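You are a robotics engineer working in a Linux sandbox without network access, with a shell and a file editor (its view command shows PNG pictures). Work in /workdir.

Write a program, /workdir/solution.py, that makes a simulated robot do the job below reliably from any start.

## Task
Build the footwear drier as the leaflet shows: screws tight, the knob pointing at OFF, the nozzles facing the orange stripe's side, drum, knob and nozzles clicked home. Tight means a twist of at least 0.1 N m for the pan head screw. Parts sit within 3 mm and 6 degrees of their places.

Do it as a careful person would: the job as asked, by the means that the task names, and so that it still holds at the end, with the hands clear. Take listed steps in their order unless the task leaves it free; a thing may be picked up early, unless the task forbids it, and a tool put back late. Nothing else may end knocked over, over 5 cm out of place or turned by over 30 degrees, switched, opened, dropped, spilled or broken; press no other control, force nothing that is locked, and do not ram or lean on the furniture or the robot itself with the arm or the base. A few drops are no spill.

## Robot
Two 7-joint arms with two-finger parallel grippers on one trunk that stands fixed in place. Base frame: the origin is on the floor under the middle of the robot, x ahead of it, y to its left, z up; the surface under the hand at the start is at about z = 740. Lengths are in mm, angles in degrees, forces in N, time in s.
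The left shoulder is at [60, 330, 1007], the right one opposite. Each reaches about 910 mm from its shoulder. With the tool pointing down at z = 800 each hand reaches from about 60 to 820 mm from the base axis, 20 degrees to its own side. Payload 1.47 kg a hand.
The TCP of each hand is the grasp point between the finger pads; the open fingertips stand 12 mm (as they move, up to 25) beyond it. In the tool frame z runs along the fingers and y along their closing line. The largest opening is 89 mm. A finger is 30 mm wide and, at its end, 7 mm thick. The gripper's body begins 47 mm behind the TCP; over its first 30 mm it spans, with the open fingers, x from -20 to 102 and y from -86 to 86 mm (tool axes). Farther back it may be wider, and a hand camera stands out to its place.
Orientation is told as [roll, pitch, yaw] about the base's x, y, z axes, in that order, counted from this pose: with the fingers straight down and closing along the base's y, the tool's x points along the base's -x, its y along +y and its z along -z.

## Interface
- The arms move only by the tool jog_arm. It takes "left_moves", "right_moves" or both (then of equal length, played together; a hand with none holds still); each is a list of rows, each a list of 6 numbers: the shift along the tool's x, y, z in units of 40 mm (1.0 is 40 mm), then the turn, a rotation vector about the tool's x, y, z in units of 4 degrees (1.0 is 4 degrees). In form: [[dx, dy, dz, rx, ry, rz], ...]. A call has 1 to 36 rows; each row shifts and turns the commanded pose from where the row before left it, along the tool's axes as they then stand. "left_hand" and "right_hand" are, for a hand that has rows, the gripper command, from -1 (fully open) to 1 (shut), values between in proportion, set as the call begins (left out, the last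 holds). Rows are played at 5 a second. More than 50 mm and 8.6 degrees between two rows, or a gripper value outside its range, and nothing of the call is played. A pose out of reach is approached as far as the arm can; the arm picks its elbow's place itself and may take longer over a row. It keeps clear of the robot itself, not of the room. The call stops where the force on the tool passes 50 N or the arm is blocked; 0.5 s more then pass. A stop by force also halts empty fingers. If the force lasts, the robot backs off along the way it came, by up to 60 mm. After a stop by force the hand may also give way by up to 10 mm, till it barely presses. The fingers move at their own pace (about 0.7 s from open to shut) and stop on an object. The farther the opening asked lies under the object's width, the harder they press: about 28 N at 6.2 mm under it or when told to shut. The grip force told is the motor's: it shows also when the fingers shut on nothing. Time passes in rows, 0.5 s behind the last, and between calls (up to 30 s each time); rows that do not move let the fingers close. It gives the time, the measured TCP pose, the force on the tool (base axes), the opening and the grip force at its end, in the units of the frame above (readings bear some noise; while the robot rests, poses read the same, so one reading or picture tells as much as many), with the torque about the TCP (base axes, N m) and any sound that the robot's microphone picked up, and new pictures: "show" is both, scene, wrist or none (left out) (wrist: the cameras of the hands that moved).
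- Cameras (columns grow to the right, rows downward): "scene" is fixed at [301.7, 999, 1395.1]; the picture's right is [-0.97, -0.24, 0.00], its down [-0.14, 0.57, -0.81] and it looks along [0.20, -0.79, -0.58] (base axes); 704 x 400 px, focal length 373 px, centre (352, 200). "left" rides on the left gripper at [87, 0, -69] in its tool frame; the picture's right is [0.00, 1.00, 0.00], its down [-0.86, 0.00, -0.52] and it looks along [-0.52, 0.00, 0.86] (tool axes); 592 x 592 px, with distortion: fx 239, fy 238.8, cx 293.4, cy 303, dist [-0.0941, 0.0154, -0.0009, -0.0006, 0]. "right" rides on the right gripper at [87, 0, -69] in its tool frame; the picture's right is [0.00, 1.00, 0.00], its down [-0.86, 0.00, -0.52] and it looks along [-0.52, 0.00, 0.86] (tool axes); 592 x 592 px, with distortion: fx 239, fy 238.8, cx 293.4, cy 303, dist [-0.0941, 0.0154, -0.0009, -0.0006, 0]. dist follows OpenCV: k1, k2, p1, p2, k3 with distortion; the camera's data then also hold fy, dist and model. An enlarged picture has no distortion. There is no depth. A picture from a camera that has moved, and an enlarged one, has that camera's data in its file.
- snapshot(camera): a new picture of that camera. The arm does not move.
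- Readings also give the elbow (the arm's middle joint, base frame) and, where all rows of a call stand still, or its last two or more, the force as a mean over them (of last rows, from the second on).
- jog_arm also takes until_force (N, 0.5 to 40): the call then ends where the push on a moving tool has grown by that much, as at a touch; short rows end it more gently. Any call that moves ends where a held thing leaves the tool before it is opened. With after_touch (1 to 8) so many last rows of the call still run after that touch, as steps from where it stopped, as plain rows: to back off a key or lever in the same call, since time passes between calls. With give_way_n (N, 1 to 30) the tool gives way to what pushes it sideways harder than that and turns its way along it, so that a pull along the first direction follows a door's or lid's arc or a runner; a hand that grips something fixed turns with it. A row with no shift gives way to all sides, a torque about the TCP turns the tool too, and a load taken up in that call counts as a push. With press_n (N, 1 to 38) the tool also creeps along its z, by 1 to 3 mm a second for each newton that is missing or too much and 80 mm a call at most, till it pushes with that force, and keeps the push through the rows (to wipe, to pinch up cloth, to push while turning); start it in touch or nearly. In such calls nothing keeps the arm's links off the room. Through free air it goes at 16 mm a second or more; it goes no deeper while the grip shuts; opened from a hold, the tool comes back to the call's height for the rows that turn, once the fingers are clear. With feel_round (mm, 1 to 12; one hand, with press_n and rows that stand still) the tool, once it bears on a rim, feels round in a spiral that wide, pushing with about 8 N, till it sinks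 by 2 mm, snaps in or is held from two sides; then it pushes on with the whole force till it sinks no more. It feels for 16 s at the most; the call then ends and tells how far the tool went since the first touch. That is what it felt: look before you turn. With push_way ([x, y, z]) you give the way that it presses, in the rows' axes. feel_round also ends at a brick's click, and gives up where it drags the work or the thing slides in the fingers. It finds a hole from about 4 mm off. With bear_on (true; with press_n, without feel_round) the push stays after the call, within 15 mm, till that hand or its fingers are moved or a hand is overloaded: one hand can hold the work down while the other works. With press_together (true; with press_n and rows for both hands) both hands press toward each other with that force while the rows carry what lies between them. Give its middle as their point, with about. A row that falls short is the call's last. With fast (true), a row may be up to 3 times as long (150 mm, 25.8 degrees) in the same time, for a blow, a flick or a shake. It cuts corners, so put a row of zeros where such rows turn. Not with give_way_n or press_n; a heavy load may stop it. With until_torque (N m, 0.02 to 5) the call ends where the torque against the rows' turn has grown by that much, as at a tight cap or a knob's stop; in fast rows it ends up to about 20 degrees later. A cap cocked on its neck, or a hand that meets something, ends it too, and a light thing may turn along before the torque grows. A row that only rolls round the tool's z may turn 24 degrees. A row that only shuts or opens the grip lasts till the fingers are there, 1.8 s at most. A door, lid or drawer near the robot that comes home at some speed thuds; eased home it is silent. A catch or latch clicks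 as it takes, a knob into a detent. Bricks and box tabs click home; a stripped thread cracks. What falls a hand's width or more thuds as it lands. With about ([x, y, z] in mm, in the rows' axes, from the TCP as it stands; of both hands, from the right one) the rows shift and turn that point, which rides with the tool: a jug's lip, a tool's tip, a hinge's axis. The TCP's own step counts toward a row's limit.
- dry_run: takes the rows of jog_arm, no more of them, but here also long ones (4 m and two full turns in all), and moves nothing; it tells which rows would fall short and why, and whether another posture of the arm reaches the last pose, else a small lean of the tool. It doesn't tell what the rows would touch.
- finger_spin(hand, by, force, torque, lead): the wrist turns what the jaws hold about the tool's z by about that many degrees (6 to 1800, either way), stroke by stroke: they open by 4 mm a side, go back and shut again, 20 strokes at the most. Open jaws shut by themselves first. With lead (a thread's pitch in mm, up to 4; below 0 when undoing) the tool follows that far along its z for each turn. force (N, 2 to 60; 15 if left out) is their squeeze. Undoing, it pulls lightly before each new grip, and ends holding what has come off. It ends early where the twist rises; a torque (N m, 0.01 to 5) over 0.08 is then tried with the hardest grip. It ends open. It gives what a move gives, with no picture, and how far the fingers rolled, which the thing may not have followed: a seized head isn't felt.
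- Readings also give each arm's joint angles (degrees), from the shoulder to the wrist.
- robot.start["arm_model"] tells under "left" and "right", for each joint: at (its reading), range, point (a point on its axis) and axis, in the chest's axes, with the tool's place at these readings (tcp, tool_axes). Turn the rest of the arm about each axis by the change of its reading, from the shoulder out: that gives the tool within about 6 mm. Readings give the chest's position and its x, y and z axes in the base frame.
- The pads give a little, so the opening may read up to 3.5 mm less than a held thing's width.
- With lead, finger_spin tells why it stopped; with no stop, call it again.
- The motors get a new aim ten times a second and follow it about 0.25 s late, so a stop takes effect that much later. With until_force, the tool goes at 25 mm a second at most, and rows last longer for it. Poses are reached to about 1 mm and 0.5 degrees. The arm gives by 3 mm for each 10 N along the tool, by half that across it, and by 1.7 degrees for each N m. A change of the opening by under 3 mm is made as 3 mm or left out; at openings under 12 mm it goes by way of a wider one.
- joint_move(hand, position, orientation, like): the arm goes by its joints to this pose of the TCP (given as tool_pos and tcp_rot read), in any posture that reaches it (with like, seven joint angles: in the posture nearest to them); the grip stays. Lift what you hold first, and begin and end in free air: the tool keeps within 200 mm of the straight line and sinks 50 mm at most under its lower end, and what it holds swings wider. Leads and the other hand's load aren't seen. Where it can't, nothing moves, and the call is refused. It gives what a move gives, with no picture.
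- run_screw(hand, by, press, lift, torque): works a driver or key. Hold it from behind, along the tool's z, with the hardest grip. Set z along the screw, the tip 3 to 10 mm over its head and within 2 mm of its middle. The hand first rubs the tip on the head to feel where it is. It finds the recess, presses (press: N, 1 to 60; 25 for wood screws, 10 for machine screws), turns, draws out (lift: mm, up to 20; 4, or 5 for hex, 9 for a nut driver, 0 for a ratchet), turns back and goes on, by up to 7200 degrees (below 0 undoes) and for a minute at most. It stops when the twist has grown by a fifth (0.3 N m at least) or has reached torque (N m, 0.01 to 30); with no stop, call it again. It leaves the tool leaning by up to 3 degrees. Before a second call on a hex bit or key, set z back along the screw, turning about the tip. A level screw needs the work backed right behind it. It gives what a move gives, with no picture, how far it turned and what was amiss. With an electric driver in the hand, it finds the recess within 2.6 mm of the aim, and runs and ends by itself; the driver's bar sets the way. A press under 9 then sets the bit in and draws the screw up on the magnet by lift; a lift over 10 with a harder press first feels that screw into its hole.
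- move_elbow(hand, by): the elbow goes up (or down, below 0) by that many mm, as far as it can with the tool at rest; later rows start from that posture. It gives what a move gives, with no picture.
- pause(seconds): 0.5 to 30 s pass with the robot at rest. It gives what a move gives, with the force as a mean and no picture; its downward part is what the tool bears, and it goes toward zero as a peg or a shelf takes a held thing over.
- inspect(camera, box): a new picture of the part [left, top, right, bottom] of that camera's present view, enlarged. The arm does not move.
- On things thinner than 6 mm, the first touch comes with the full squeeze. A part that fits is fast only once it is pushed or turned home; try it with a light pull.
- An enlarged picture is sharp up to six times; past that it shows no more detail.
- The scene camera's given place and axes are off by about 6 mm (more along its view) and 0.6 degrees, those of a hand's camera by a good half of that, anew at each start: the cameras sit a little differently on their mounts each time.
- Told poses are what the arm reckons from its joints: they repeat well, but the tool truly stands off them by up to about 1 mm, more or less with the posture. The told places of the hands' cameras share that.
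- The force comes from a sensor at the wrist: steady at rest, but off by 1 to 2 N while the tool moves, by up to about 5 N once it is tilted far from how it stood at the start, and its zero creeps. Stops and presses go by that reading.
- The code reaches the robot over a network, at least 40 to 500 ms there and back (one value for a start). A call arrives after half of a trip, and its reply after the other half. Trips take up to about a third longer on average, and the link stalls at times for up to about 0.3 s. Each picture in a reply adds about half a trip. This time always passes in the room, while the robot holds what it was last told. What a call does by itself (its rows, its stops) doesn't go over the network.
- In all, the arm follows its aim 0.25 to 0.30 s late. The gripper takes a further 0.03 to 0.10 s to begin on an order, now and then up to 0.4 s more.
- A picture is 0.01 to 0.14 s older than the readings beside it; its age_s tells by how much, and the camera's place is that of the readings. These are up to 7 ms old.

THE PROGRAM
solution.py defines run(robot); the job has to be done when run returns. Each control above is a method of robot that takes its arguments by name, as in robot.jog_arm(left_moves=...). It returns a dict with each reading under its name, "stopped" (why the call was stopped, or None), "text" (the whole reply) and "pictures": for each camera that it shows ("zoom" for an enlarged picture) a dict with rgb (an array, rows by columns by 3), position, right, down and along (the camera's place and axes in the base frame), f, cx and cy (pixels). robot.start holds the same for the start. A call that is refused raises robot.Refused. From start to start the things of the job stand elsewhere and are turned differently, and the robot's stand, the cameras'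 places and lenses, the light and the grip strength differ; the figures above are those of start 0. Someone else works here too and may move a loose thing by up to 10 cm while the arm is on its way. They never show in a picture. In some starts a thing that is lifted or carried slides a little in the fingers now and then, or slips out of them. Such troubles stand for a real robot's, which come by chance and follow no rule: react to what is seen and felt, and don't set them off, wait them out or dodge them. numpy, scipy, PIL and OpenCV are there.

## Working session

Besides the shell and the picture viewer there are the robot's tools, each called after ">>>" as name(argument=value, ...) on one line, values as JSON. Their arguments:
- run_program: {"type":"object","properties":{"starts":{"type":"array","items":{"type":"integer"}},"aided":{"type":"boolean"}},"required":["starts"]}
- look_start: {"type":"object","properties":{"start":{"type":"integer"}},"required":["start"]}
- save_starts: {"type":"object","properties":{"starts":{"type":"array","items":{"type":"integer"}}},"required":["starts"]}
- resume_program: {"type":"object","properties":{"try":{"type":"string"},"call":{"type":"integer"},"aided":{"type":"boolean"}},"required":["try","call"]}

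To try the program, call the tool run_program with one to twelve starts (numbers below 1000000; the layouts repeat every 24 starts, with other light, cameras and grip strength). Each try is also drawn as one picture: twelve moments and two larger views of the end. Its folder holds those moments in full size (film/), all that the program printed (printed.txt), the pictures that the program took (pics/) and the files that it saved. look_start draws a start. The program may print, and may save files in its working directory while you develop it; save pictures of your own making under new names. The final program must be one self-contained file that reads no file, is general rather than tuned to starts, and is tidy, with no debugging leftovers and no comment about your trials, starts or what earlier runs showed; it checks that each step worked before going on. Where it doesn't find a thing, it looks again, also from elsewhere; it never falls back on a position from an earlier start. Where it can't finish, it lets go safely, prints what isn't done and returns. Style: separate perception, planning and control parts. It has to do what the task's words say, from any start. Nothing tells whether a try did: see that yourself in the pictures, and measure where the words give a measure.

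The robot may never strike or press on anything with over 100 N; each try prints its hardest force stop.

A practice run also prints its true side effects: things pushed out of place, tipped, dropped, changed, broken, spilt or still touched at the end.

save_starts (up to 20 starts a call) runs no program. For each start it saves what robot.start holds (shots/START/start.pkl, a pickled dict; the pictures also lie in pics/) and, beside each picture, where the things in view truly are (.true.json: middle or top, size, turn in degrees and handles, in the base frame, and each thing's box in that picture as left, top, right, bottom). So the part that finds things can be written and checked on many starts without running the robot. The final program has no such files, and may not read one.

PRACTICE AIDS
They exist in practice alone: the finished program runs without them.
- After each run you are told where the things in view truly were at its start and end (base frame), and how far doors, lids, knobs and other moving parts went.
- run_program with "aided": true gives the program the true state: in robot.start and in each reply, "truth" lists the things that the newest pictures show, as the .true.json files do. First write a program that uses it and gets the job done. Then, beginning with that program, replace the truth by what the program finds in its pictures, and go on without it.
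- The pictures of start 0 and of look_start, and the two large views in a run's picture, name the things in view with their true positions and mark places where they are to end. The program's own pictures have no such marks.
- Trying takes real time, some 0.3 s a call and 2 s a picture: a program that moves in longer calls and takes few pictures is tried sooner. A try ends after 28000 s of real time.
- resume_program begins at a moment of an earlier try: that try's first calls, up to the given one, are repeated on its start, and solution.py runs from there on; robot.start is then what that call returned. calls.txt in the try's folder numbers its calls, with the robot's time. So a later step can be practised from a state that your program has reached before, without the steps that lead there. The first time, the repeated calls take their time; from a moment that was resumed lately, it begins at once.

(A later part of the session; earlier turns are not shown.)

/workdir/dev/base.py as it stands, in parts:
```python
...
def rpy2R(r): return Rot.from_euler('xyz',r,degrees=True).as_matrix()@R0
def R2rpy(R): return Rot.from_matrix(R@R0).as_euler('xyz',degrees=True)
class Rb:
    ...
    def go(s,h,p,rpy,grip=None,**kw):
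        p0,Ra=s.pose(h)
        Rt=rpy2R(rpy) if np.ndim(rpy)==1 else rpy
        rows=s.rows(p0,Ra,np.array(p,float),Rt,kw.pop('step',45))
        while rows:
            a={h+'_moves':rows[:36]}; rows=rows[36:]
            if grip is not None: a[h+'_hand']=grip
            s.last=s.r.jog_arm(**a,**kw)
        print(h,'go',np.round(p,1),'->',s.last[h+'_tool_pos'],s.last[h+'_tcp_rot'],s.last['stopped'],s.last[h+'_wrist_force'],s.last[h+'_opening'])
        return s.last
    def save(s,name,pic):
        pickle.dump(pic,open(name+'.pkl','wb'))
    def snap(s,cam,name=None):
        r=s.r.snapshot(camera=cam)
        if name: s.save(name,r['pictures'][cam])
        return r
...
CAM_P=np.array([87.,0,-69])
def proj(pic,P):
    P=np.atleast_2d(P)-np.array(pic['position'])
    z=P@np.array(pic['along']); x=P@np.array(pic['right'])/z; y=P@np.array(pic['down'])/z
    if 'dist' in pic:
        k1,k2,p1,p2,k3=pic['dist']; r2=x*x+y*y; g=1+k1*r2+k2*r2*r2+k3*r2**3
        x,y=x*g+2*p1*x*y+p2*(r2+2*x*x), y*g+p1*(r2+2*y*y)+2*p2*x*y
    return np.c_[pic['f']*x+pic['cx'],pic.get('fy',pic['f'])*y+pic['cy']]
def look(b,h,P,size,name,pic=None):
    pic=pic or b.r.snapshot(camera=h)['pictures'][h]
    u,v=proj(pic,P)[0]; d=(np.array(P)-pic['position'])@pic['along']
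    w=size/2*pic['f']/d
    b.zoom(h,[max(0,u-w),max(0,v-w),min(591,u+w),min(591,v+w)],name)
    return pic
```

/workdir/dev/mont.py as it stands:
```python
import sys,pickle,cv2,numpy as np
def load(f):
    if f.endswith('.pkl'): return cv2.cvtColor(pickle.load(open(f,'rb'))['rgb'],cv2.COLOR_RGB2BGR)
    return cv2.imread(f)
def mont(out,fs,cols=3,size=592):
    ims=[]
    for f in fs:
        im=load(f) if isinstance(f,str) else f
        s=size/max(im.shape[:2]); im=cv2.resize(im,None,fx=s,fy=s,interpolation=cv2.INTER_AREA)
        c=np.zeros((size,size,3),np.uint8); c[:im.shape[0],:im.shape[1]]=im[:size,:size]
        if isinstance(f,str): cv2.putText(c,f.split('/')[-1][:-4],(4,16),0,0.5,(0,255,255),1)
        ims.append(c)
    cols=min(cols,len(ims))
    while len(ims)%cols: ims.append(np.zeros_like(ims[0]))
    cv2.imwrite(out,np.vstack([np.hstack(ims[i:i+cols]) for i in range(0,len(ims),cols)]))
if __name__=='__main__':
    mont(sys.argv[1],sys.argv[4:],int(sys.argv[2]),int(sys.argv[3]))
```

```bash
cd /workdir; cat >> dev/base.py <<'EOF'
def T_(R=np.eye(3),p=(0,0,0)):
    T=np.eye(4);T[:3,:3]=R;T[:3,3]=p;return T
def skew(a): return np.array([[0,-a[2],a[1]],[a[2],0,-a[0]],[-a[1],a[0],0.]])
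class Kin:
    def __init__(s,start,h):
        m=start['arm_model'][h]; c=np.array(start['chest position'])
        s.at=np.radians(m['at']); s.rng=np.radians(m['range']); s.pt=np.array(m['point'])+c
        s.ax=np.array(m['axis']); s.ax/=np.linalg.norm(s.ax,axis=1)[:,None]
        s.K=[skew(a) for a in s.ax]; s.tcp=np.array(m['tcp'])+c; s.R=np.array(m['tool_axes']).T
    def fk(s,q):
        q=np.atleast_2d(q); n=len(q); R=np.tile(np.eye(3),(n,1,1)); t=np.zeros((n,3)); P=[];A=[]
        for j in range(7):
            p=R@s.pt[j]+t; P.append(p); A.append(R@s.ax[j])
            d=(q[:,j]-s.at[j])[:,None,None]
            R=R@(np.eye(3)+np.sin(d)*s.K[j]+(1-np.cos(d))*(s.K[j]@s.K[j])); t=p-R@s.pt[j]
        return R@s.tcp+t,R@s.R,np.stack(P,1),np.stack(A,1)
    def ik(s,p,R,n=40,seed=0):
        g=np.random.default_rng(seed)
        q=g.uniform(-1,1,(n,7))*[1.5,.8,1,.8,1.5,1,3]+[0,0,0,1.6,0,1.2,0]
        lo,hi=s.rng[:,0]+.12,s.rng[:,1]-.12
        for it in range(80):
            pp,RR,P,A=s.fk(q)
            e=np.c_[(p-pp)/300,Rot.from_matrix(R@RR.transpose(0,2,1)).as_rotvec()]
            J=np.concatenate([np.cross(A,pp[:,None]-P)/300,A],2).transpose(0,2,1)
            Ji=J.transpose(0,2,1)@np.linalg.inv(J@J.transpose(0,2,1)+1e-3*np.eye(6))
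            z=-(q-[0,0,0,1.6,0,1.2,0])*[.05,.05,.3,0,.05,0,.03]*(it<60)
            dq=(Ji@e[...,None])[...,0]+z-(Ji@(J@z[...,None]))[...,0]
            q=np.clip(q+dq/np.maximum(1,np.abs(dq).max(1)/.4)[:,None],lo,hi)
        ok=np.abs(e).max(1)<2e-3
        if not ok.any(): return None
        c=-P[:,3,2]/100+np.abs(q[:,2])+.3*np.abs(q[:,4])+.2*np.abs(q[:,6])+1e3*~ok
        return np.degrees(q[np.argmin(c)])
def jm(b,h,p,R):
    R=rpy2R(R) if np.ndim(R)==1 else R
    q=Kin(b.r.start,h).ik(np.array(p,float),R)
    if q is None: print('no ik',h,p); return False
    t0=b.last['time_s']
    try: b.last=b.r.joint_move(hand=h,position=[float(x) for x in p],orientation=[float(x) for x in R2rpy(R)],like=[float(x) for x in q])
    except b.r.Refused as e: print('refused',e); return False
    log(h,'jm',np.round(p),np.round(q),'->',b.last[h+'_tool_pos'],b.last[h+'_tcp_rot'],b.last[h+'_joint angles'],b.last['stopped'],round(b.last['time_s']-t0,1))
    return True
def log(*a):
    with open('log.txt','a') as f: print(*a,file=f)
def lookat(cam,tgt,yaw):
    """tool pose with camera at cam, seeing tgt 25 deg off axis toward tool z"""
    cam=np.array(cam,float); d=np.array(tgt)-cam; d/=np.linalg.norm(d)
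    z=d; x=np.array([-np.cos(np.radians(yaw)),-np.sin(np.radians(yaw)),0.]); 
    if abs(z[2])<.5: x=np.array([0,0,1.])
    y=np.cross(z,x); y/=np.linalg.norm(y); x=np.cross(y,z)
    R=np.c_[x,y,z]@Rot.from_euler('y',15,degrees=True).as_matrix()
    return cam-R@CAM_P,R
EOF
sed -i "s/        print(h,'go'/        log(h,'go'/" dev/base.py
cat dev/base.py > solution.py; cat >> solution.py <<'EOF'
def run(robot):
    b=Rb(robot)
    jm(b,'left',[400,330,1080],[0,0,180])
    jm(b,'right',[450,-130,1000],[0,0,90])
    # view along tool x of right gripper
    p,R=lookat([450,190,1070],[450,-130,1070],0)
    jm(b,'left',p,R)
    for g in (-1,0,0.7,1):
        b.last=robot.jog_arm(right_moves=[[0]*6]*4,right_hand=g); log(g,b.last['right_opening'],b.last['right_tool_pos'],b.last['right_tcp_rot'],b.last['right_grasp_force'])
        pic=look(b,'left',[450,-130,1060],260,f'gx{g}')
        look(b,'left',[450,-130,1010],110,f'gxz{g}',pic)
        b.snap('right',f'own{g}')
    jm(b,'right',[450,-130,1000],[0,0,180])
    for g in (-1,0.7):
        b.last=robot.jog_arm(right_moves=[[0]*6]*4,right_hand=g); log(g,b.last['right_opening'],b.last['right_tool_pos'],b.last['right_tcp_rot'])
        pic=look(b,'left',[480,-130,1110],360,f'gy{g}')
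        look(b,'left',[450,-130,1010],110,f'gyz{g}',pic)
    b.snap('scene','sc')
    log(b.last['text'])
EOF
```

```text
(no output)
```

>>> run_program(starts=[0])

```text
start 0: the program ran to its end; ended at 33 s after 33 calls; force stops 0; side effects: none; picture: runs/008_start0/film.png
truly, at the start (base frame, mm): drier case middle [693.0, 137.0, 769.0], turned 93.0 degrees; blower motor middle [554.0, 74.0, 755.0], turned -84.0 degrees; clockwork timer middle [407.0, 290.0, 771.0], turned 99.0 degrees; air filter middle [451.0, 46.0, 760.0], turned -29.0 degrees; heater block middle [532.0, 156.0, 760.0], turned 17.0 degrees; heater block middle [416.0, -130.0, 760.0], turned -77.0 degrees; socket plate middle [650.0, 458.0, 755.0], turned 179.0 degrees; scent pod middle [502.0, 382.0, 752.0], turned -112.0 degrees; long pipe middle [722.0, -224.0, 830.0], turned -88.0 degrees; long pipe middle [720.0, -160.0, 830.0], turned -88.0 degrees; short pipe middle [700.0, -347.0, 790.0], turned 9.0 degrees; short pipe middle [480.0, 195.0, 790.0], turned 31.0 degrees; blower drum middle [403.0, 202.0, 748.0], turned -160.0 degrees; pan head screw middle [512.0, 646.0, 744.0], turned 103.0 degrees; pan head screw middle [464.0, 589.0, 744.0], turned -103.0 degrees; timer knob middle [565.0, 260.0, 748.0], turned 122.0 degrees
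truly, at the end (base frame, mm): drier case middle [693.0, 137.0, 769.0], turned 93.0 degrees; blower motor middle [554.0, 74.0, 755.0], turned -84.0 degrees; clockwork timer middle [407.0, 290.0, 771.0], turned 99.0 degrees; air filter middle [451.0, 46.0, 760.0], turned -29.0 degrees; heater block middle [532.0, 156.0, 760.0], turned 17.0 degrees; heater block middle [416.0, -130.0, 760.0], turned -77.0 degrees; socket plate middle [650.0, 458.0, 755.0], turned 179.0 degrees; scent pod middle [502.0, 382.0, 752.0], turned -112.0 degrees; long pipe middle [722.0, -224.0, 830.0], turned -88.0 degrees; long pipe middle [720.0, -160.0, 830.0], turned -88.0 degrees; short pipe middle [700.0, -347.0, 790.0], turned 9.0 degrees; short pipe middle [480.0, 195.0, 790.0], turned 31.0 degrees; blower drum middle [403.0, 202.0, 748.0], turned -160.0 degrees; pan head screw middle [512.0, 646.0, 744.0], turned 103.0 degrees; pan head screw middle [464.0, 589.0, 744.0], turned -103.0 degrees; timer knob middle [565.0, 260.0, 748.0], turned 122.0 degrees
```

```bash
cd /workdir; cd $(ls -d runs/* | tail -1); head -14 log.txt; python3 ../../dev/mont.py ../../pics/m1.png 3 592 gx-1.pkl gx0.7.pkl gy-1.pkl gxz0.pkl gxz0.7.pkl gyz0.7.pkl own0.pkl own0.7.pkl sc.pkl
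```

```text
left jm [ 400  330 1080] [ -0. -27.   0. 124.   0.  83.  -0.] -> [399.8, 329.9, 1080.6] [0.2, 0.2, 180.0] [-0.5, -27.0, 0.2, 124.0, 0.3, 82.8, -0.3] None 4.0
right jm [ 450 -130 1000] [ 22.  -7.   5. 119.   1.  68. 117.] -> [449.8, -130.2, 999.6] [-0.1, 0.2, 89.8] [24.9, -7.2, 2.2, 119.4, 0.1, 67.7, 117.2] None 5.9
left jm [ 450.  101. 1004.] [  -5.   16.    1.  137.   93.  105. -152.] -> [450.2, 101.2, 1003.8] [180.0, 75.1, -90.2] [-4.2, 15.8, -0.2, 137.0, 93.0, 105.3, -151.8] None 3.9
-1 88.8 [449.9, -129.9, 1000.0] [-0.2, 0.1, 89.9] 0.0
0 44.4 [449.9, -129.9, 1000.0] [-0.2, 0.1, 89.9] 0.1
0.7 13.2 [449.9, -129.9, 1000.0] [-0.2, 0.1, 89.9] 0.0
1 0.0 [449.9, -129.9, 1000.0] [-0.2, 0.1, 89.9] 20.5
right jm [ 450 -130 1000] [ 23.  -7.   4. 119.   1.  68.  27.] -> [449.8, -130.1, 999.8] [0.0, 0.2, 179.9] [28.6, -7.3, -1.4, 119.5, -0.3, 67.6, 27.5] None 3.6
-1 88.8 [449.8, -130.1, 999.9] [0.0, 0.2, 179.8]
0.7 12.7 [449.8, -130.1, 999.9] [0.0, 0.2, 179.8]
time_s: 31.9
left_tool_pos: [450.0, 101.1, 1003.8]
left_tcp_rot: [179.8, 75.2, -90.4]
left_wrist_force: [-0.2, -0.6, -1.4]
```

View /workdir/pics/m1.png

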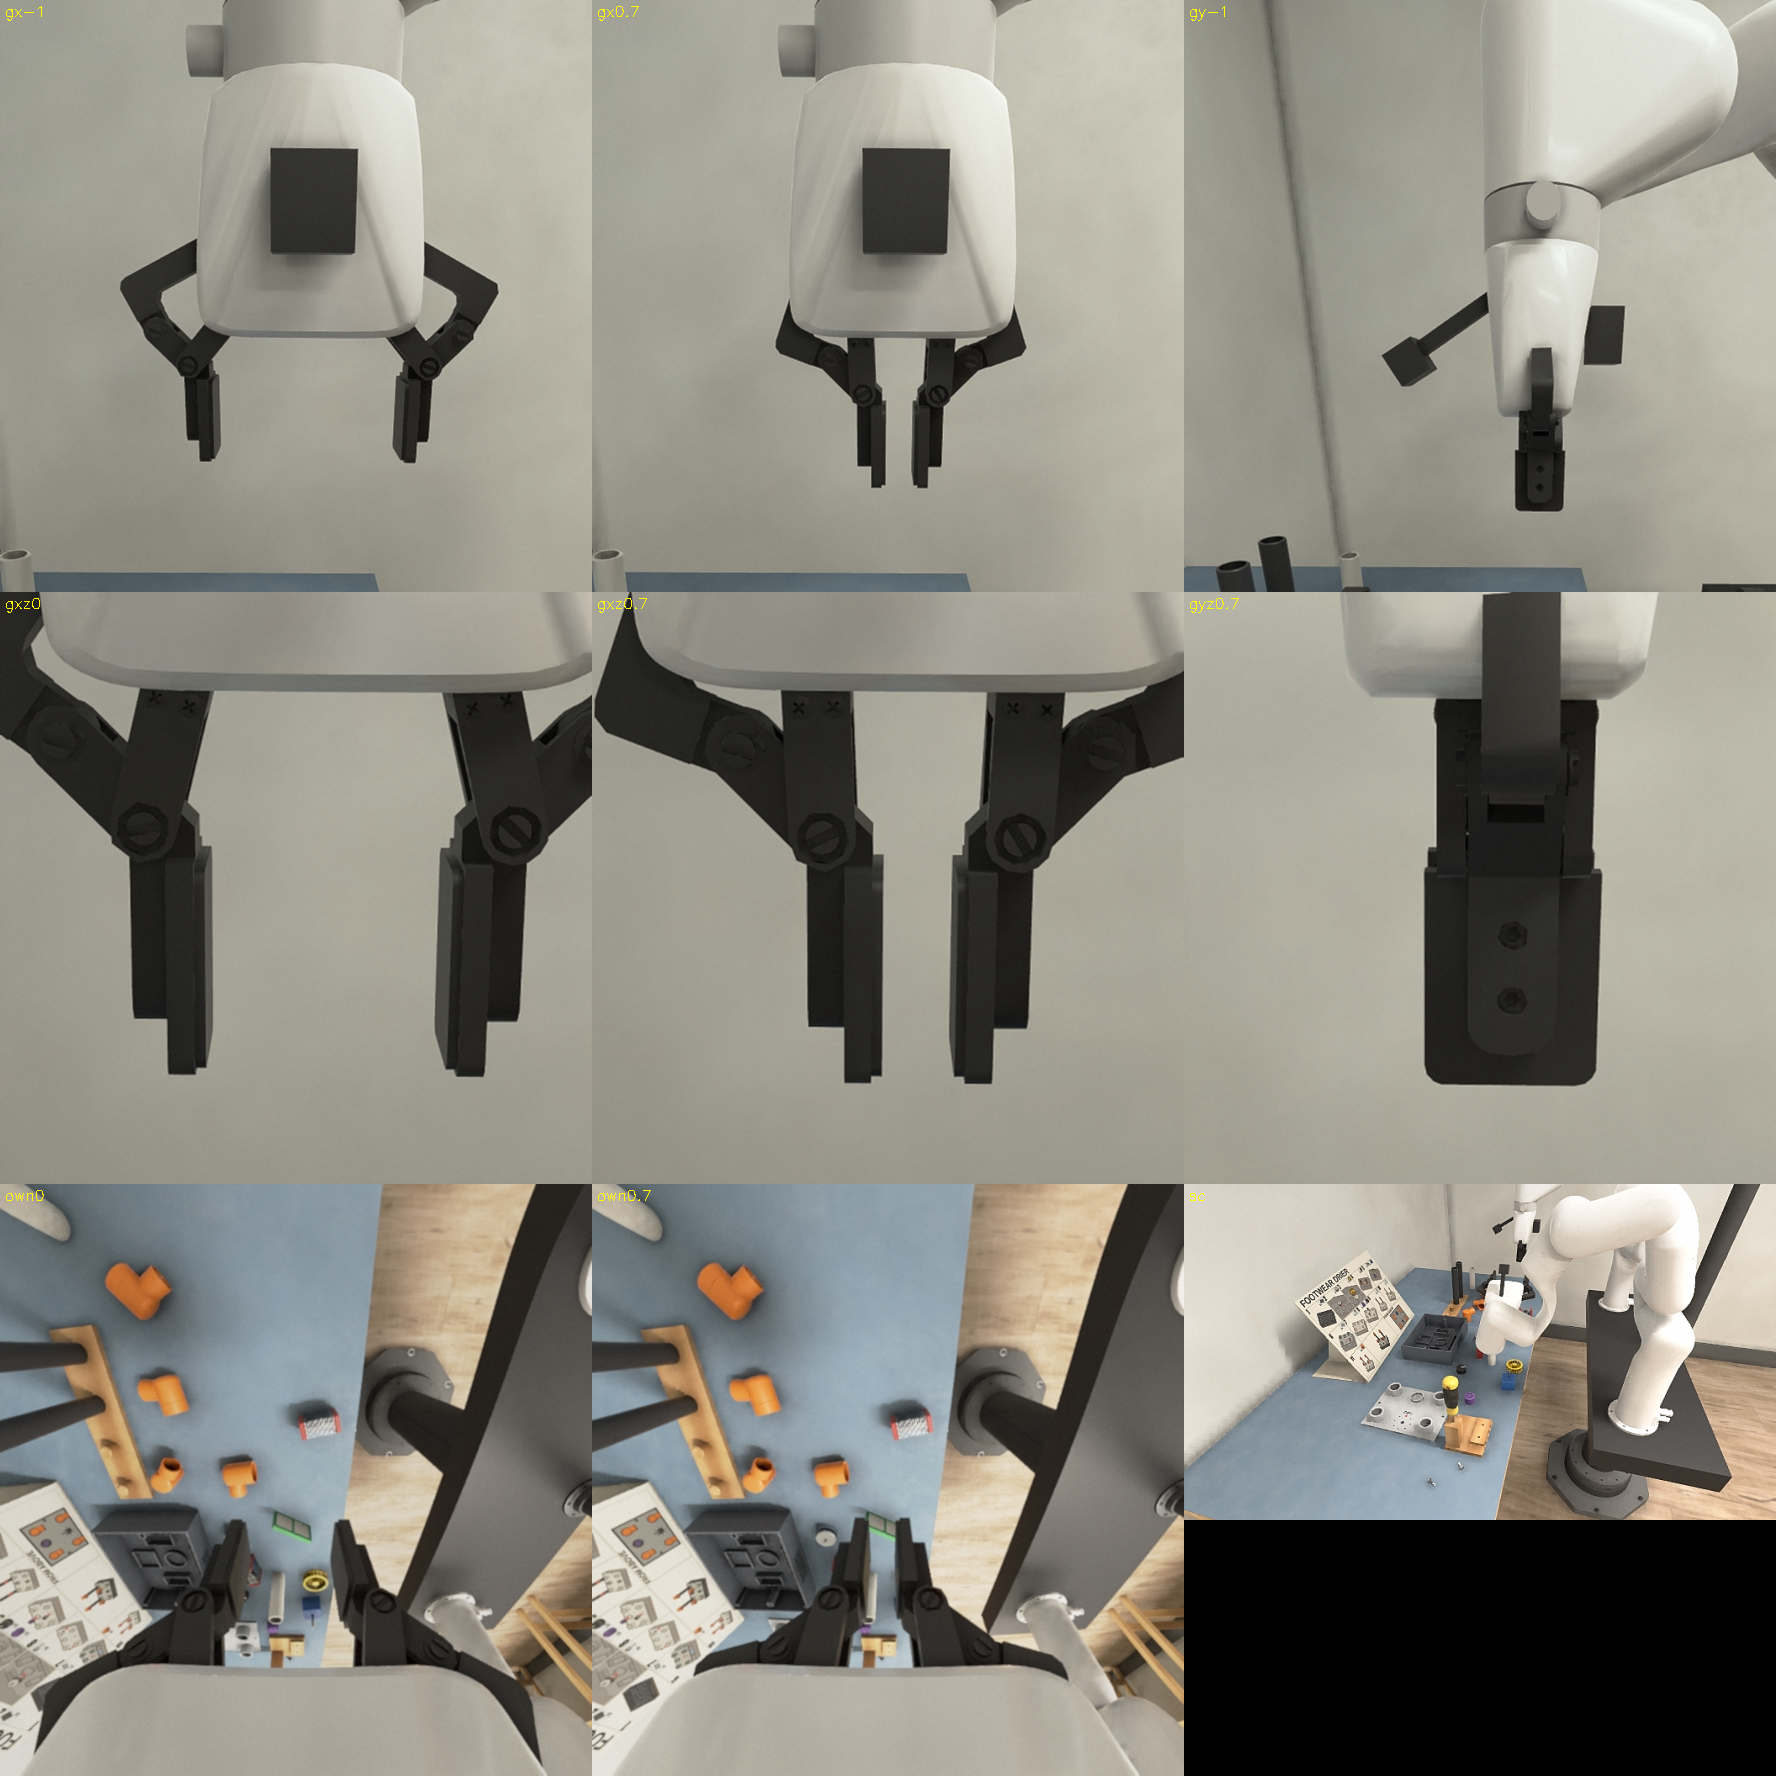

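```bash
cd /workdir; cat > dev/rect.py <<'EOF'
import sys; sys.path.insert(0,'/workdir/dev')
from base import *
def L(f): return pickle.load(open(f,'rb'))
def rect(pic,o,ex,ey,xr,yr,res=3,grid=10,gamma=1):
    xs=np.arange(xr[0],xr[1],1/res); ys=np.arange(yr[0],yr[1],1/res)
    X,Y=np.meshgrid(xs,ys)
    P=np.array(o,float)+X.reshape(-1,1)*np.array(ex)+Y.reshape(-1,1)*np.array(ey)
    uv=proj(pic,P).astype(np.float32).reshape(X.shape+(2,))
    im=cv2.remap(cv2.cvtColor(pic['rgb'],cv2.COLOR_RGB2BGR),uv[...,0],uv[...,1],cv2.INTER_CUBIC)
    im=(255*(im/255.)**gamma).astype(np.uint8)
    if grid:
        ov=im.copy()
        for g in np.arange(np.ceil(xr[0]/grid)*grid,xr[1],grid):
            u=int(round((g-xr[0])*res)); cv2.line(ov,(u,0),(u,im.shape[0]),(0,0,255) if g%(5*grid)==0 else (255,120,0),1)
        for g in np.arange(np.ceil(yr[0]/grid)*grid,yr[1],grid):
            v=int(round((g-yr[0])*res)); cv2.line(ov,(0,v),(im.shape[1],v),(0,0,255) if g%(5*grid)==0 else (255,120,0),1)
        im=cv2.addWeighted(im,.7,ov,.3,0)
        st=grid*int(np.ceil(34/(grid*res)))
        for g in np.arange(np.ceil(xr[0]/st)*st,xr[1],st): cv2.putText(im,f'{g:g}',(int((g-xr[0])*res)-8,11),0,.36,(0,255,255),1)
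        for g in np.arange(np.ceil(yr[0]/st)*st,yr[1],st): cv2.putText(im,f'{g:g}',(1,int((g-yr[0])*res)+4),0,.36,(0,255,255),1)
    return im
def hcat(ims):
    H=max(i.shape[0] for i in ims)
    return np.hstack([np.pad(i,((0,H-i.shape[0]),(0,4),(0,0))) for i in ims])
def vcat(ims):
    W=max(i.shape[1] for i in ims)
    return np.vstack([np.pad(i,((0,4),(0,W-i.shape[1]),(0,0))) for i in ims])
EOF
python3 -c "
import sys; sys.path.insert(0,'dev')
from rect import *
d='runs/008_start0/'
o=[450,-130,1000]
a=rect(L(d+'gx-1.pkl'),o,[1,0,0],[0,0,-1],(-100,100),(-180,35),3,gamma=.6)
b=rect(L(d+'gy-1.pkl'),o,[1,0,0],[0,0,-1],(-100,140),(-290,35),2,gamma=.6)
c=rect(L(d+'gxz0.7.pkl'),o,[1,0,0],[0,0,-1],(-55,55),(-55,35),6,5,gamma=.5)
e=rect(L(d+'gyz0.7.pkl'),[450,-117,1000],[1,0,0],[0,0,-1],(-35,35),(-55,35),6,5,gamma=.5)
cv2.imwrite('pics/m1.png',vcat([hcat([a,b]),hcat([c,e])]))
"
```

```text
(no output)
```

View /workdir/pics/m1.png

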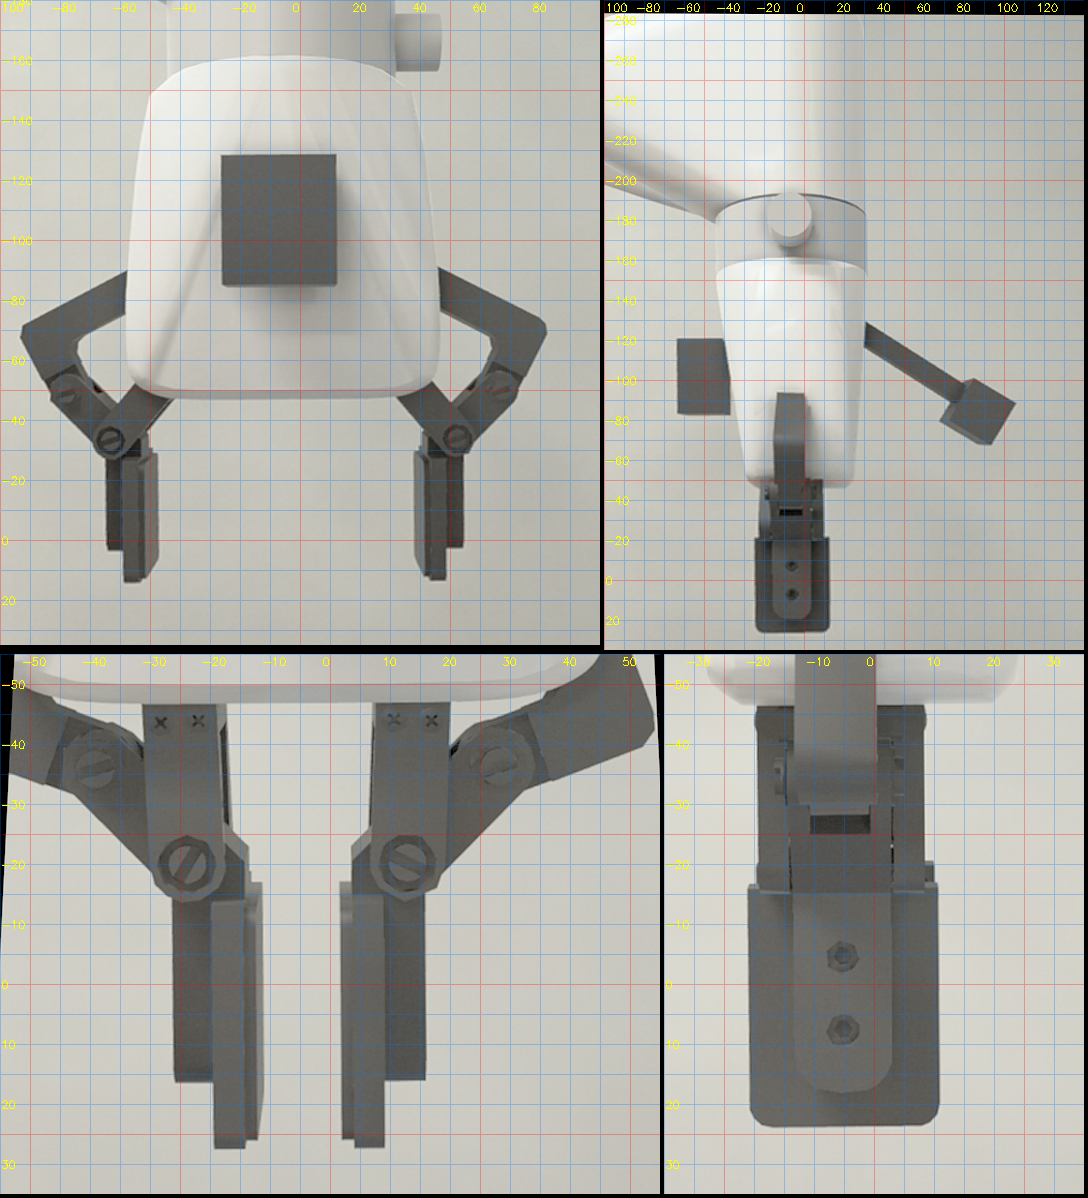

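```bash
cd /workdir; cat >> dev/base.py <<'EOF'
def lookat2(tgt,dist,az,el,yaw):
    """camera at spherical position about tgt; tool x (camera side) toward azimuth yaw; target 12 deg to the tool-z side of optical axis"""
    a,e=np.radians([az,el]); d=-np.array([np.cos(a)*np.cos(e),np.sin(a)*np.cos(e),np.sin(e)])
    cam=np.array(tgt)-dist*d
    x=np.array([np.cos(np.radians(yaw)),np.sin(np.radians(yaw)),0.]) if yaw is not None else np.array([0,0,1.])
    y=np.cross(d,x); y/=np.linalg.norm(y); x=np.cross(y,d)
    R=np.c_[x,y,d]@Rot.from_euler('y',8,degrees=True).as_matrix()
    return cam-R@CAM_P,R
def shot(b,h,items,tag):
    b.last=b.r.pause(seconds=0.6)
    pic=b.r.snapshot(camera=h)['pictures'][h]
    b.save('full_'+tag,pic)
    for name,P,size in items:
        try: look(b,h,P,size,f'{name}_{tag}',pic)
        except Exception as e: log(name,e)
EOF
cat dev/base.py > solution.py; cat >> solution.py <<'EOF'
def run(robot):
    b=Rb(robot)
    jm(b,'left',[400,330,1080],[0,0,180])
    jm(b,'right',[350,-330,1080],[0,0,180])
    PL=[650,458,745]; CA=[693,137,770]
    for i,(d,az,el,yaw) in enumerate([(330,180,85,0),(330,180,80,90),(330,180,80,-90),(330,180,75,150),(330,-130,55,50),(400,170,50,0),(260,-90,80,0)]):
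        if jm(b,'left',*lookat2(PL,d,az,el,yaw)): shot(b,'left',[('plate',PL,300),('dial',[650,490,744],100)],f'p{i}')
    jm(b,'left',[500,330,1080],[0,0,180])
    for i,(d,az,el,yaw) in enumerate([(270,180,88,0),(280,150,75,90),(280,150,75,-90),(300,180,55,0),(300,110,50,-70)]):
        if jm(b,'left',*lookat2(CA,d,az,el,yaw)): shot(b,'left',[('case',CA,310),('casez',[693,137,745],170)],f'c{i}')
    jm(b,'left',[500,330,1080],[0,0,180])
    small=[('motor',[554,74,755],60),('knob',[565,260,748],50),('heater',[532,156,760],80),('timer',[407,290,771],85),('drum',[403,202,748],75),('pod',[502,382,752],55),('filter',[451,46,760],90),('spipe',[480,195,790],130),('stand',[460,510,800],260)]
    for i,(t,d,az,el,yaw) in enumerate([([480,200,750],330,180,88,0),([480,200,750],400,185,25,None),([480,200,750],380,120,35,None)]):
        if jm(b,'left',*lookat2(t,d,az,el,yaw)): shot(b,'left',small,f's{i}')
    jm(b,'left',[400,400,1100],[0,0,180])
    for i,(t,d,az,el,yaw) in enumerate([([460,510,800],380,180,88,0),([460,510,840],350,-110,15,None),([460,510,840],330,110,20,None)]):
        if jm(b,'left',*lookat2(t,d,az,el,yaw)): shot(b,'left',[('stand',[460,510,840],280),('standz',[450,510,760],160),('screw',[464,589,744],50)],f't{i}')
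        jm(b,'left',[400,400,1130],[0,0,180])
    for i,(d,az,el,yaw) in enumerate([(330,200,60,20),(350,-130,55,-60),(350,-130,60,120)]):
        if jm(b,'right',*lookat2(CA,d,az,el,yaw)): shot(b,'right',[('case',CA,310)],f'r{i}')
    for i,(d,az,el,yaw) in enumerate([(330,180,85,0),(330,190,30,None),(330,-120,40,None)]):
        if jm(b,'right',*lookat2([630,-120,760],d,az,el,yaw)): shot(b,'right',[('rack',[720,-130,790],300),('nozA',[655,-45,760],80),('nozB',[635,-165,757],80),('nozC',[540,-25,757],80)],f'n{i}')
EOF
```

```text
(no output)
```

>>> run_program(starts=[0])

```text
start 0: the program ran to its end; ended at 158 s after 144 calls; force stops 0; side effects: none; picture: runs/009_start0/film.png
truly, at the start (base frame, mm): drier case middle [693.0, 137.0, 769.0], turned 93.0 degrees; blower motor middle [554.0, 74.0, 755.0], turned -84.0 degrees; clockwork timer middle [407.0, 290.0, 771.0], turned 99.0 degrees; air filter middle [451.0, 46.0, 760.0], turned -29.0 degrees; heater block middle [532.0, 156.0, 760.0], turned 17.0 degrees; heater block middle [416.0, -130.0, 760.0], turned -77.0 degrees; socket plate middle [650.0, 458.0, 755.0], turned 179.0 degrees; scent pod middle [502.0, 382.0, 752.0], turned -112.0 degrees; long pipe middle [722.0, -224.0, 830.0], turned -88.0 degrees; long pipe middle [720.0, -160.0, 830.0], turned -88.0 degrees; short pipe middle [700.0, -347.0, 790.0], turned 9.0 degrees; short pipe middle [480.0, 195.0, 790.0], turned 31.0 degrees; blower drum middle [403.0, 202.0, 748.0], turned -160.0 degrees; pan head screw middle [512.0, 646.0, 744.0], turned 103.0 degrees; pan head screw middle [464.0, 589.0, 744.0], turned -103.0 degrees; timer knob middle [565.0, 260.0, 748.0], turned 122.0 degrees
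truly, at the end (base frame, mm): drier case middle [693.0, 137.0, 769.0], turned 93.0 degrees; blower motor middle [554.0, 74.0, 755.0], turned -84.0 degrees; clockwork timer middle [407.0, 290.0, 771.0], turned 99.0 degrees; air filter middle [451.0, 46.0, 760.0], turned -29.0 degrees; heater block middle [532.0, 156.0, 760.0], turned 17.0 degrees; heater block middle [398.0, -223.0, 760.0], turned -101.0 degrees; socket plate middle [650.0, 458.0, 755.0], turned 179.0 degrees; scent pod middle [502.0, 382.0, 752.0], turned -112.0 degrees; long pipe middle [722.0, -224.0, 830.0], turned -88.0 degrees; long pipe middle [720.0, -160.0, 830.0], turned -88.0 degrees; short pipe middle [700.0, -347.0, 790.0], turned 9.0 degrees; short pipe middle [480.0, 195.0, 790.0], turned 31.0 degrees; blower drum middle [403.0, 202.0, 748.0], turned -160.0 degrees; pan head screw middle [512.0, 646.0, 744.0], turned 103.0 degrees; pan head screw middle [464.0, 589.0, 744.0], turned -103.0 degrees; timer knob middle [565.0, 260.0, 748.0], turned 122.0 degrees
refused it found no way there; nothing moved
```

```bash
cd /workdir; cd $(ls -d runs/* | tail -1); pwd; cut -c1-190 log.txt; python3 ../../dev/mont.py ../../pics/m1.png 6 330 plate_p*.pkl case_*.pkl  stand_*.pkl rack*.pkl
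```

```text
/workdir/runs/009_start0
left jm [ 400  330 1080] [ -0. -27.   0. 124.   0.  83.  -0.] -> [399.8, 329.9, 1080.6] [0.2, 0.2, 180.0] [-0.5, -27.0, 0.2, 124.0, 0.3, 82.8, -0.3] None 4.0
right jm [ 350 -330 1080] [ -0. -37.   0. 131.  -0.  86.  -0.] -> [349.5, -329.8, 1080.2] [0.1, 0.2, 179.9] [0.3, -37.0, -0.1, 130.9, -0.2, 85.9, 0.4] None 3.6
left jm [552. 458. 987.] [-13.  -2.  -2. 120.   4.  50. -18.] -> [552.0, 457.0, 986.3] [-0.1, 13.0, 179.9] [-11.9, -2.2, -3.8, 120.0, 4.2, 49.8, -18.1] None 2.3
left jm [607. 381. 991.] [ -1.   7.  -1. 108.  -9.  55.  92.] -> [606.7, 381.0, 991.0] [10.1, 7.7, -88.6] [-2.9, 6.7, 0.2, 108.1, -9.0, 55.1, 92.4] None 3.7
left jm [607. 535. 991.] [ -24.   17.   -0.   94.   13.   64. -120.] -> [606.4, 534.9, 990.1] [-10.1, 7.8, 88.9] [-25.4, 16.6, 0.9, 94.0, 12.3, 64.0, -119.8] None 6.7
left jm [ 649.  419. 1003.] [ -4.  17.  -4.  92.  -2.  63. 143.] -> [649.1, 418.6, 1003.3] [7.5, -4.8, -30.3] [-2.3, 16.9, -6.1, 91.9, -1.3, 62.9, 142.5] None 6.7
left jm [518. 300. 906.] [ 14.  -4.   3. 140. -63.  44. 115.] -> [517.7, 299.8, 904.9] [-0.2, 43.0, -130.1] [14.2, -3.4, 3.0, 139.8, -63.3, 44.6, 115.0] None 3.1
left jm [388. 487. 942.] [ -56.   -8.   -7.  153. -106.  -46.   61.] -> [388.2, 486.4, 941.7] [12.1, 46.6, -171.1] [-53.9, -8.6, -9.2, 153.0, -106.1, -45.2, 60.8] None 3.3
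left jm [573. 427. 922.] [ -7.   7.  -1. 120. -12.  45.  -1.] -> [573.2, 425.8, 921.8] [-10.2, 8.0, 178.5] [-12.3, 6.5, 4.7, 119.9, -13.3, 45.0, 0.2] None 3.7
left jm [ 500  330 1080] [ -0.  -8.  -0. 107.   0.  81.  -0.] -> [499.8, 329.5, 1080.0] [-0.2, 0.3, 179.9] [-0.8, -7.8, 0.8, 106.9, -0.1, 80.6, 0.0] None 2.4
left jm [610. 137. 957.] [ 19.  15.   2. 102.  -5.  53.  23.] -> [609.5, 137.8, 957.8] [0.0, 10.0, -179.8] [18.5, 15.1, 2.2, 102.1, -5.1, 53.6, 23.4] None 2.2
left jm [646.  87. 972.] [ 25.  23.  -1.  89.  -7.  56. 118.] -> [646.1, 86.6, 972.6] [13.1, 0.4, -89.8] [27.4, 23.1, -3.8, 89.2, -5.1, 56.1, 116.6] None 4.3
left jm [651. 239. 953.] [  1.  16.   4. 105.  18.  47. -98.] -> [650.1, 238.8, 953.3] [-13.7, 15.2, 86.5] [-0.7, 15.4, 5.8, 104.9, 17.8, 46.8, -97.8] None 5.8
left jm [504. 137. 906.] [ 18.  -5.   4. 143. -87.  15. 104.] -> [504.2, 136.8, 906.6] [-0.3, 42.9, 179.9] [21.4, -5.0, 1.1, 143.3, -86.2, 15.3, 103.0] None 5.6
left jm [625. 325. 889.] [ -17.   23.    3.  110.   58.   59. -121.] -> [624.6, 325.2, 889.2] [0.1, 47.9, 110.0] [-19.9, 22.5, 5.7, 110.0, 56.7, 58.5, -120.8] None 5.9
left jm [ 500  330 1080] [ -0.  -8.  -0. 107.   0.  81.  -0.] -> [499.8, 330.3, 1080.0] [-0.1, 0.2, 179.9] [-5.5, -7.7, 5.1, 106.8, 0.6, 80.7, -0.6] None 4.0
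left jm [395. 200. 997.] [ 18. -30.   5. 143.  -2.  58.  23.] -> [394.1, 200.4, 996.3] [-0.1, 10.1, -179.9] [17.8, -30.4, 4.9, 142.7, -1.6, 58.3, 23.1] None 1.7
left jm [335. 451. 859.] [ -53.    5.   -8.  147.   52.   80. -155.] -> [335.4, 451.0, 859.3] [-0.2, 62.9, 120.0] [-43.7, 4.5, -16.6, 146.6, 52.3, 80.4, -155.5] None 7.1
left jm [ 400  400 1100] [ -9. -25.  -2. 119.  -1.  86. -11.] -> [400.3, 400.0, 1100.1] [0.0, 0.0, -180.0] [-8.7, -25.0, -2.2, 119.2, -0.9, 85.7, -10.7] None 6.1
left jm [ 373.  510. 1097.] [-24. -30.  -7. 126.   2.  75. -31.] -> [372.9, 510.3, 1097.1] [0.0, 10.1, -179.7] [-23.4, -30.0, -7.4, 125.7, 1.3, 75.3, -30.1] None 1.4
left jm [ 400  400 1130] [ -9. -24.  -2. 113.  -1.  91. -11.] -> [400.2, 400.0, 1130.5] [-0.3, -0.1, 179.8] [-8.9, -23.9, -1.9, 113.3, -1.0, 90.6, -10.8] None 2.4
left jm [364. 247. 836.] [ 53.  28.   3. 134. -55.  94. 166.] -> [363.7, 247.2, 836.0] [1.5, 83.1, -108.6] [52.8, 28.0, 2.7, 134.3, -54.8, 94.4, 166.4] None 4.4
left jm [ 400  400 1130] [ -9. -24.  -2. 113.  -1.  91. -11.] -> [399.8, 400.4, 1129.9] [0.0, -0.2, 180.0] [-8.8, -23.8, -2.1, 113.3, -0.9, 90.7, -10.7] None 5.2
left jm [371. 755. 853.] [ -76.   85.    8.   23.   46.  133. -128.] -> [370.9, 755.6, 853.4] [0.1, 77.8, 110.1] [-76.5, 85.8, 13.3, 21.7, 41.2, 132.1, -126.6] None 3.5
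left jm [ 400  400 1130] [ -9. -24.  -2. 113.  -1.  91. -11.] -> [399.5, 400.1, 1129.8] [-0.1, -0.1, 179.9] [-9.1, -23.9, -1.8, 113.4, -0.9, 90.6, -10.9] None 4.0
right jm [513.  72. 948.] [ 40.  10.   2. 120. -47.  19.  63.] -> [513.8, 71.5, 947.3] [0.0, 38.0, -159.9] [39.0, 10.3, 3.1, 120.5, -47.0, 18.9, 62.6] None 2.3
right jm [ 549.   79. 1003.] [ 38.  11.   3. 111.  -7.  25. 104.] -> [549.4, 79.6, 1003.3] [-33.3, -2.9, 121.8] [36.2, 11.1, 4.2, 111.0, -7.1, 24.7, 104.7] None 2.2
right jm [649. -28. 992.] [  15.   20.    8.   97.   29.   41. -121.] -> [649.7, -28.3, 992.3] [29.8, 15.6, -51.3] [13.4, 20.5, 10.0, 96.6, 28.1, 40.9, -120.4] None 5.8
right jm [ 532. -120. 1002.] [ 22.  -1.   4. 116.  -7.  54.  30.] -> [532.2, -119.8, 1001.6] [-0.3, 13.1, -179.9] [25.0, -0.9, 1.0, 115.7, -6.7, 53.4, 29.3] None 4.3
right jm [ 379. -164.  818.] [ 92.  53. -30. 172.  39. -77.  48.] -> [379.3, -164.7, 818.8] [0.0, 68.0, -170.0] [89.6, 51.9, -28.1, 172.0, 39.1, -78.0, 46.0] None 4.7
right jm [ 510. -328.  862.] [ -20.    8.   -2.  139.   78.   60. -142.] -> [509.9, -328.4, 862.2] [0.3, 58.1, -119.9] [-19.9, 8.3, -2.0, 139.0, 77.9, 59.6, -141.8] None 5.6
```

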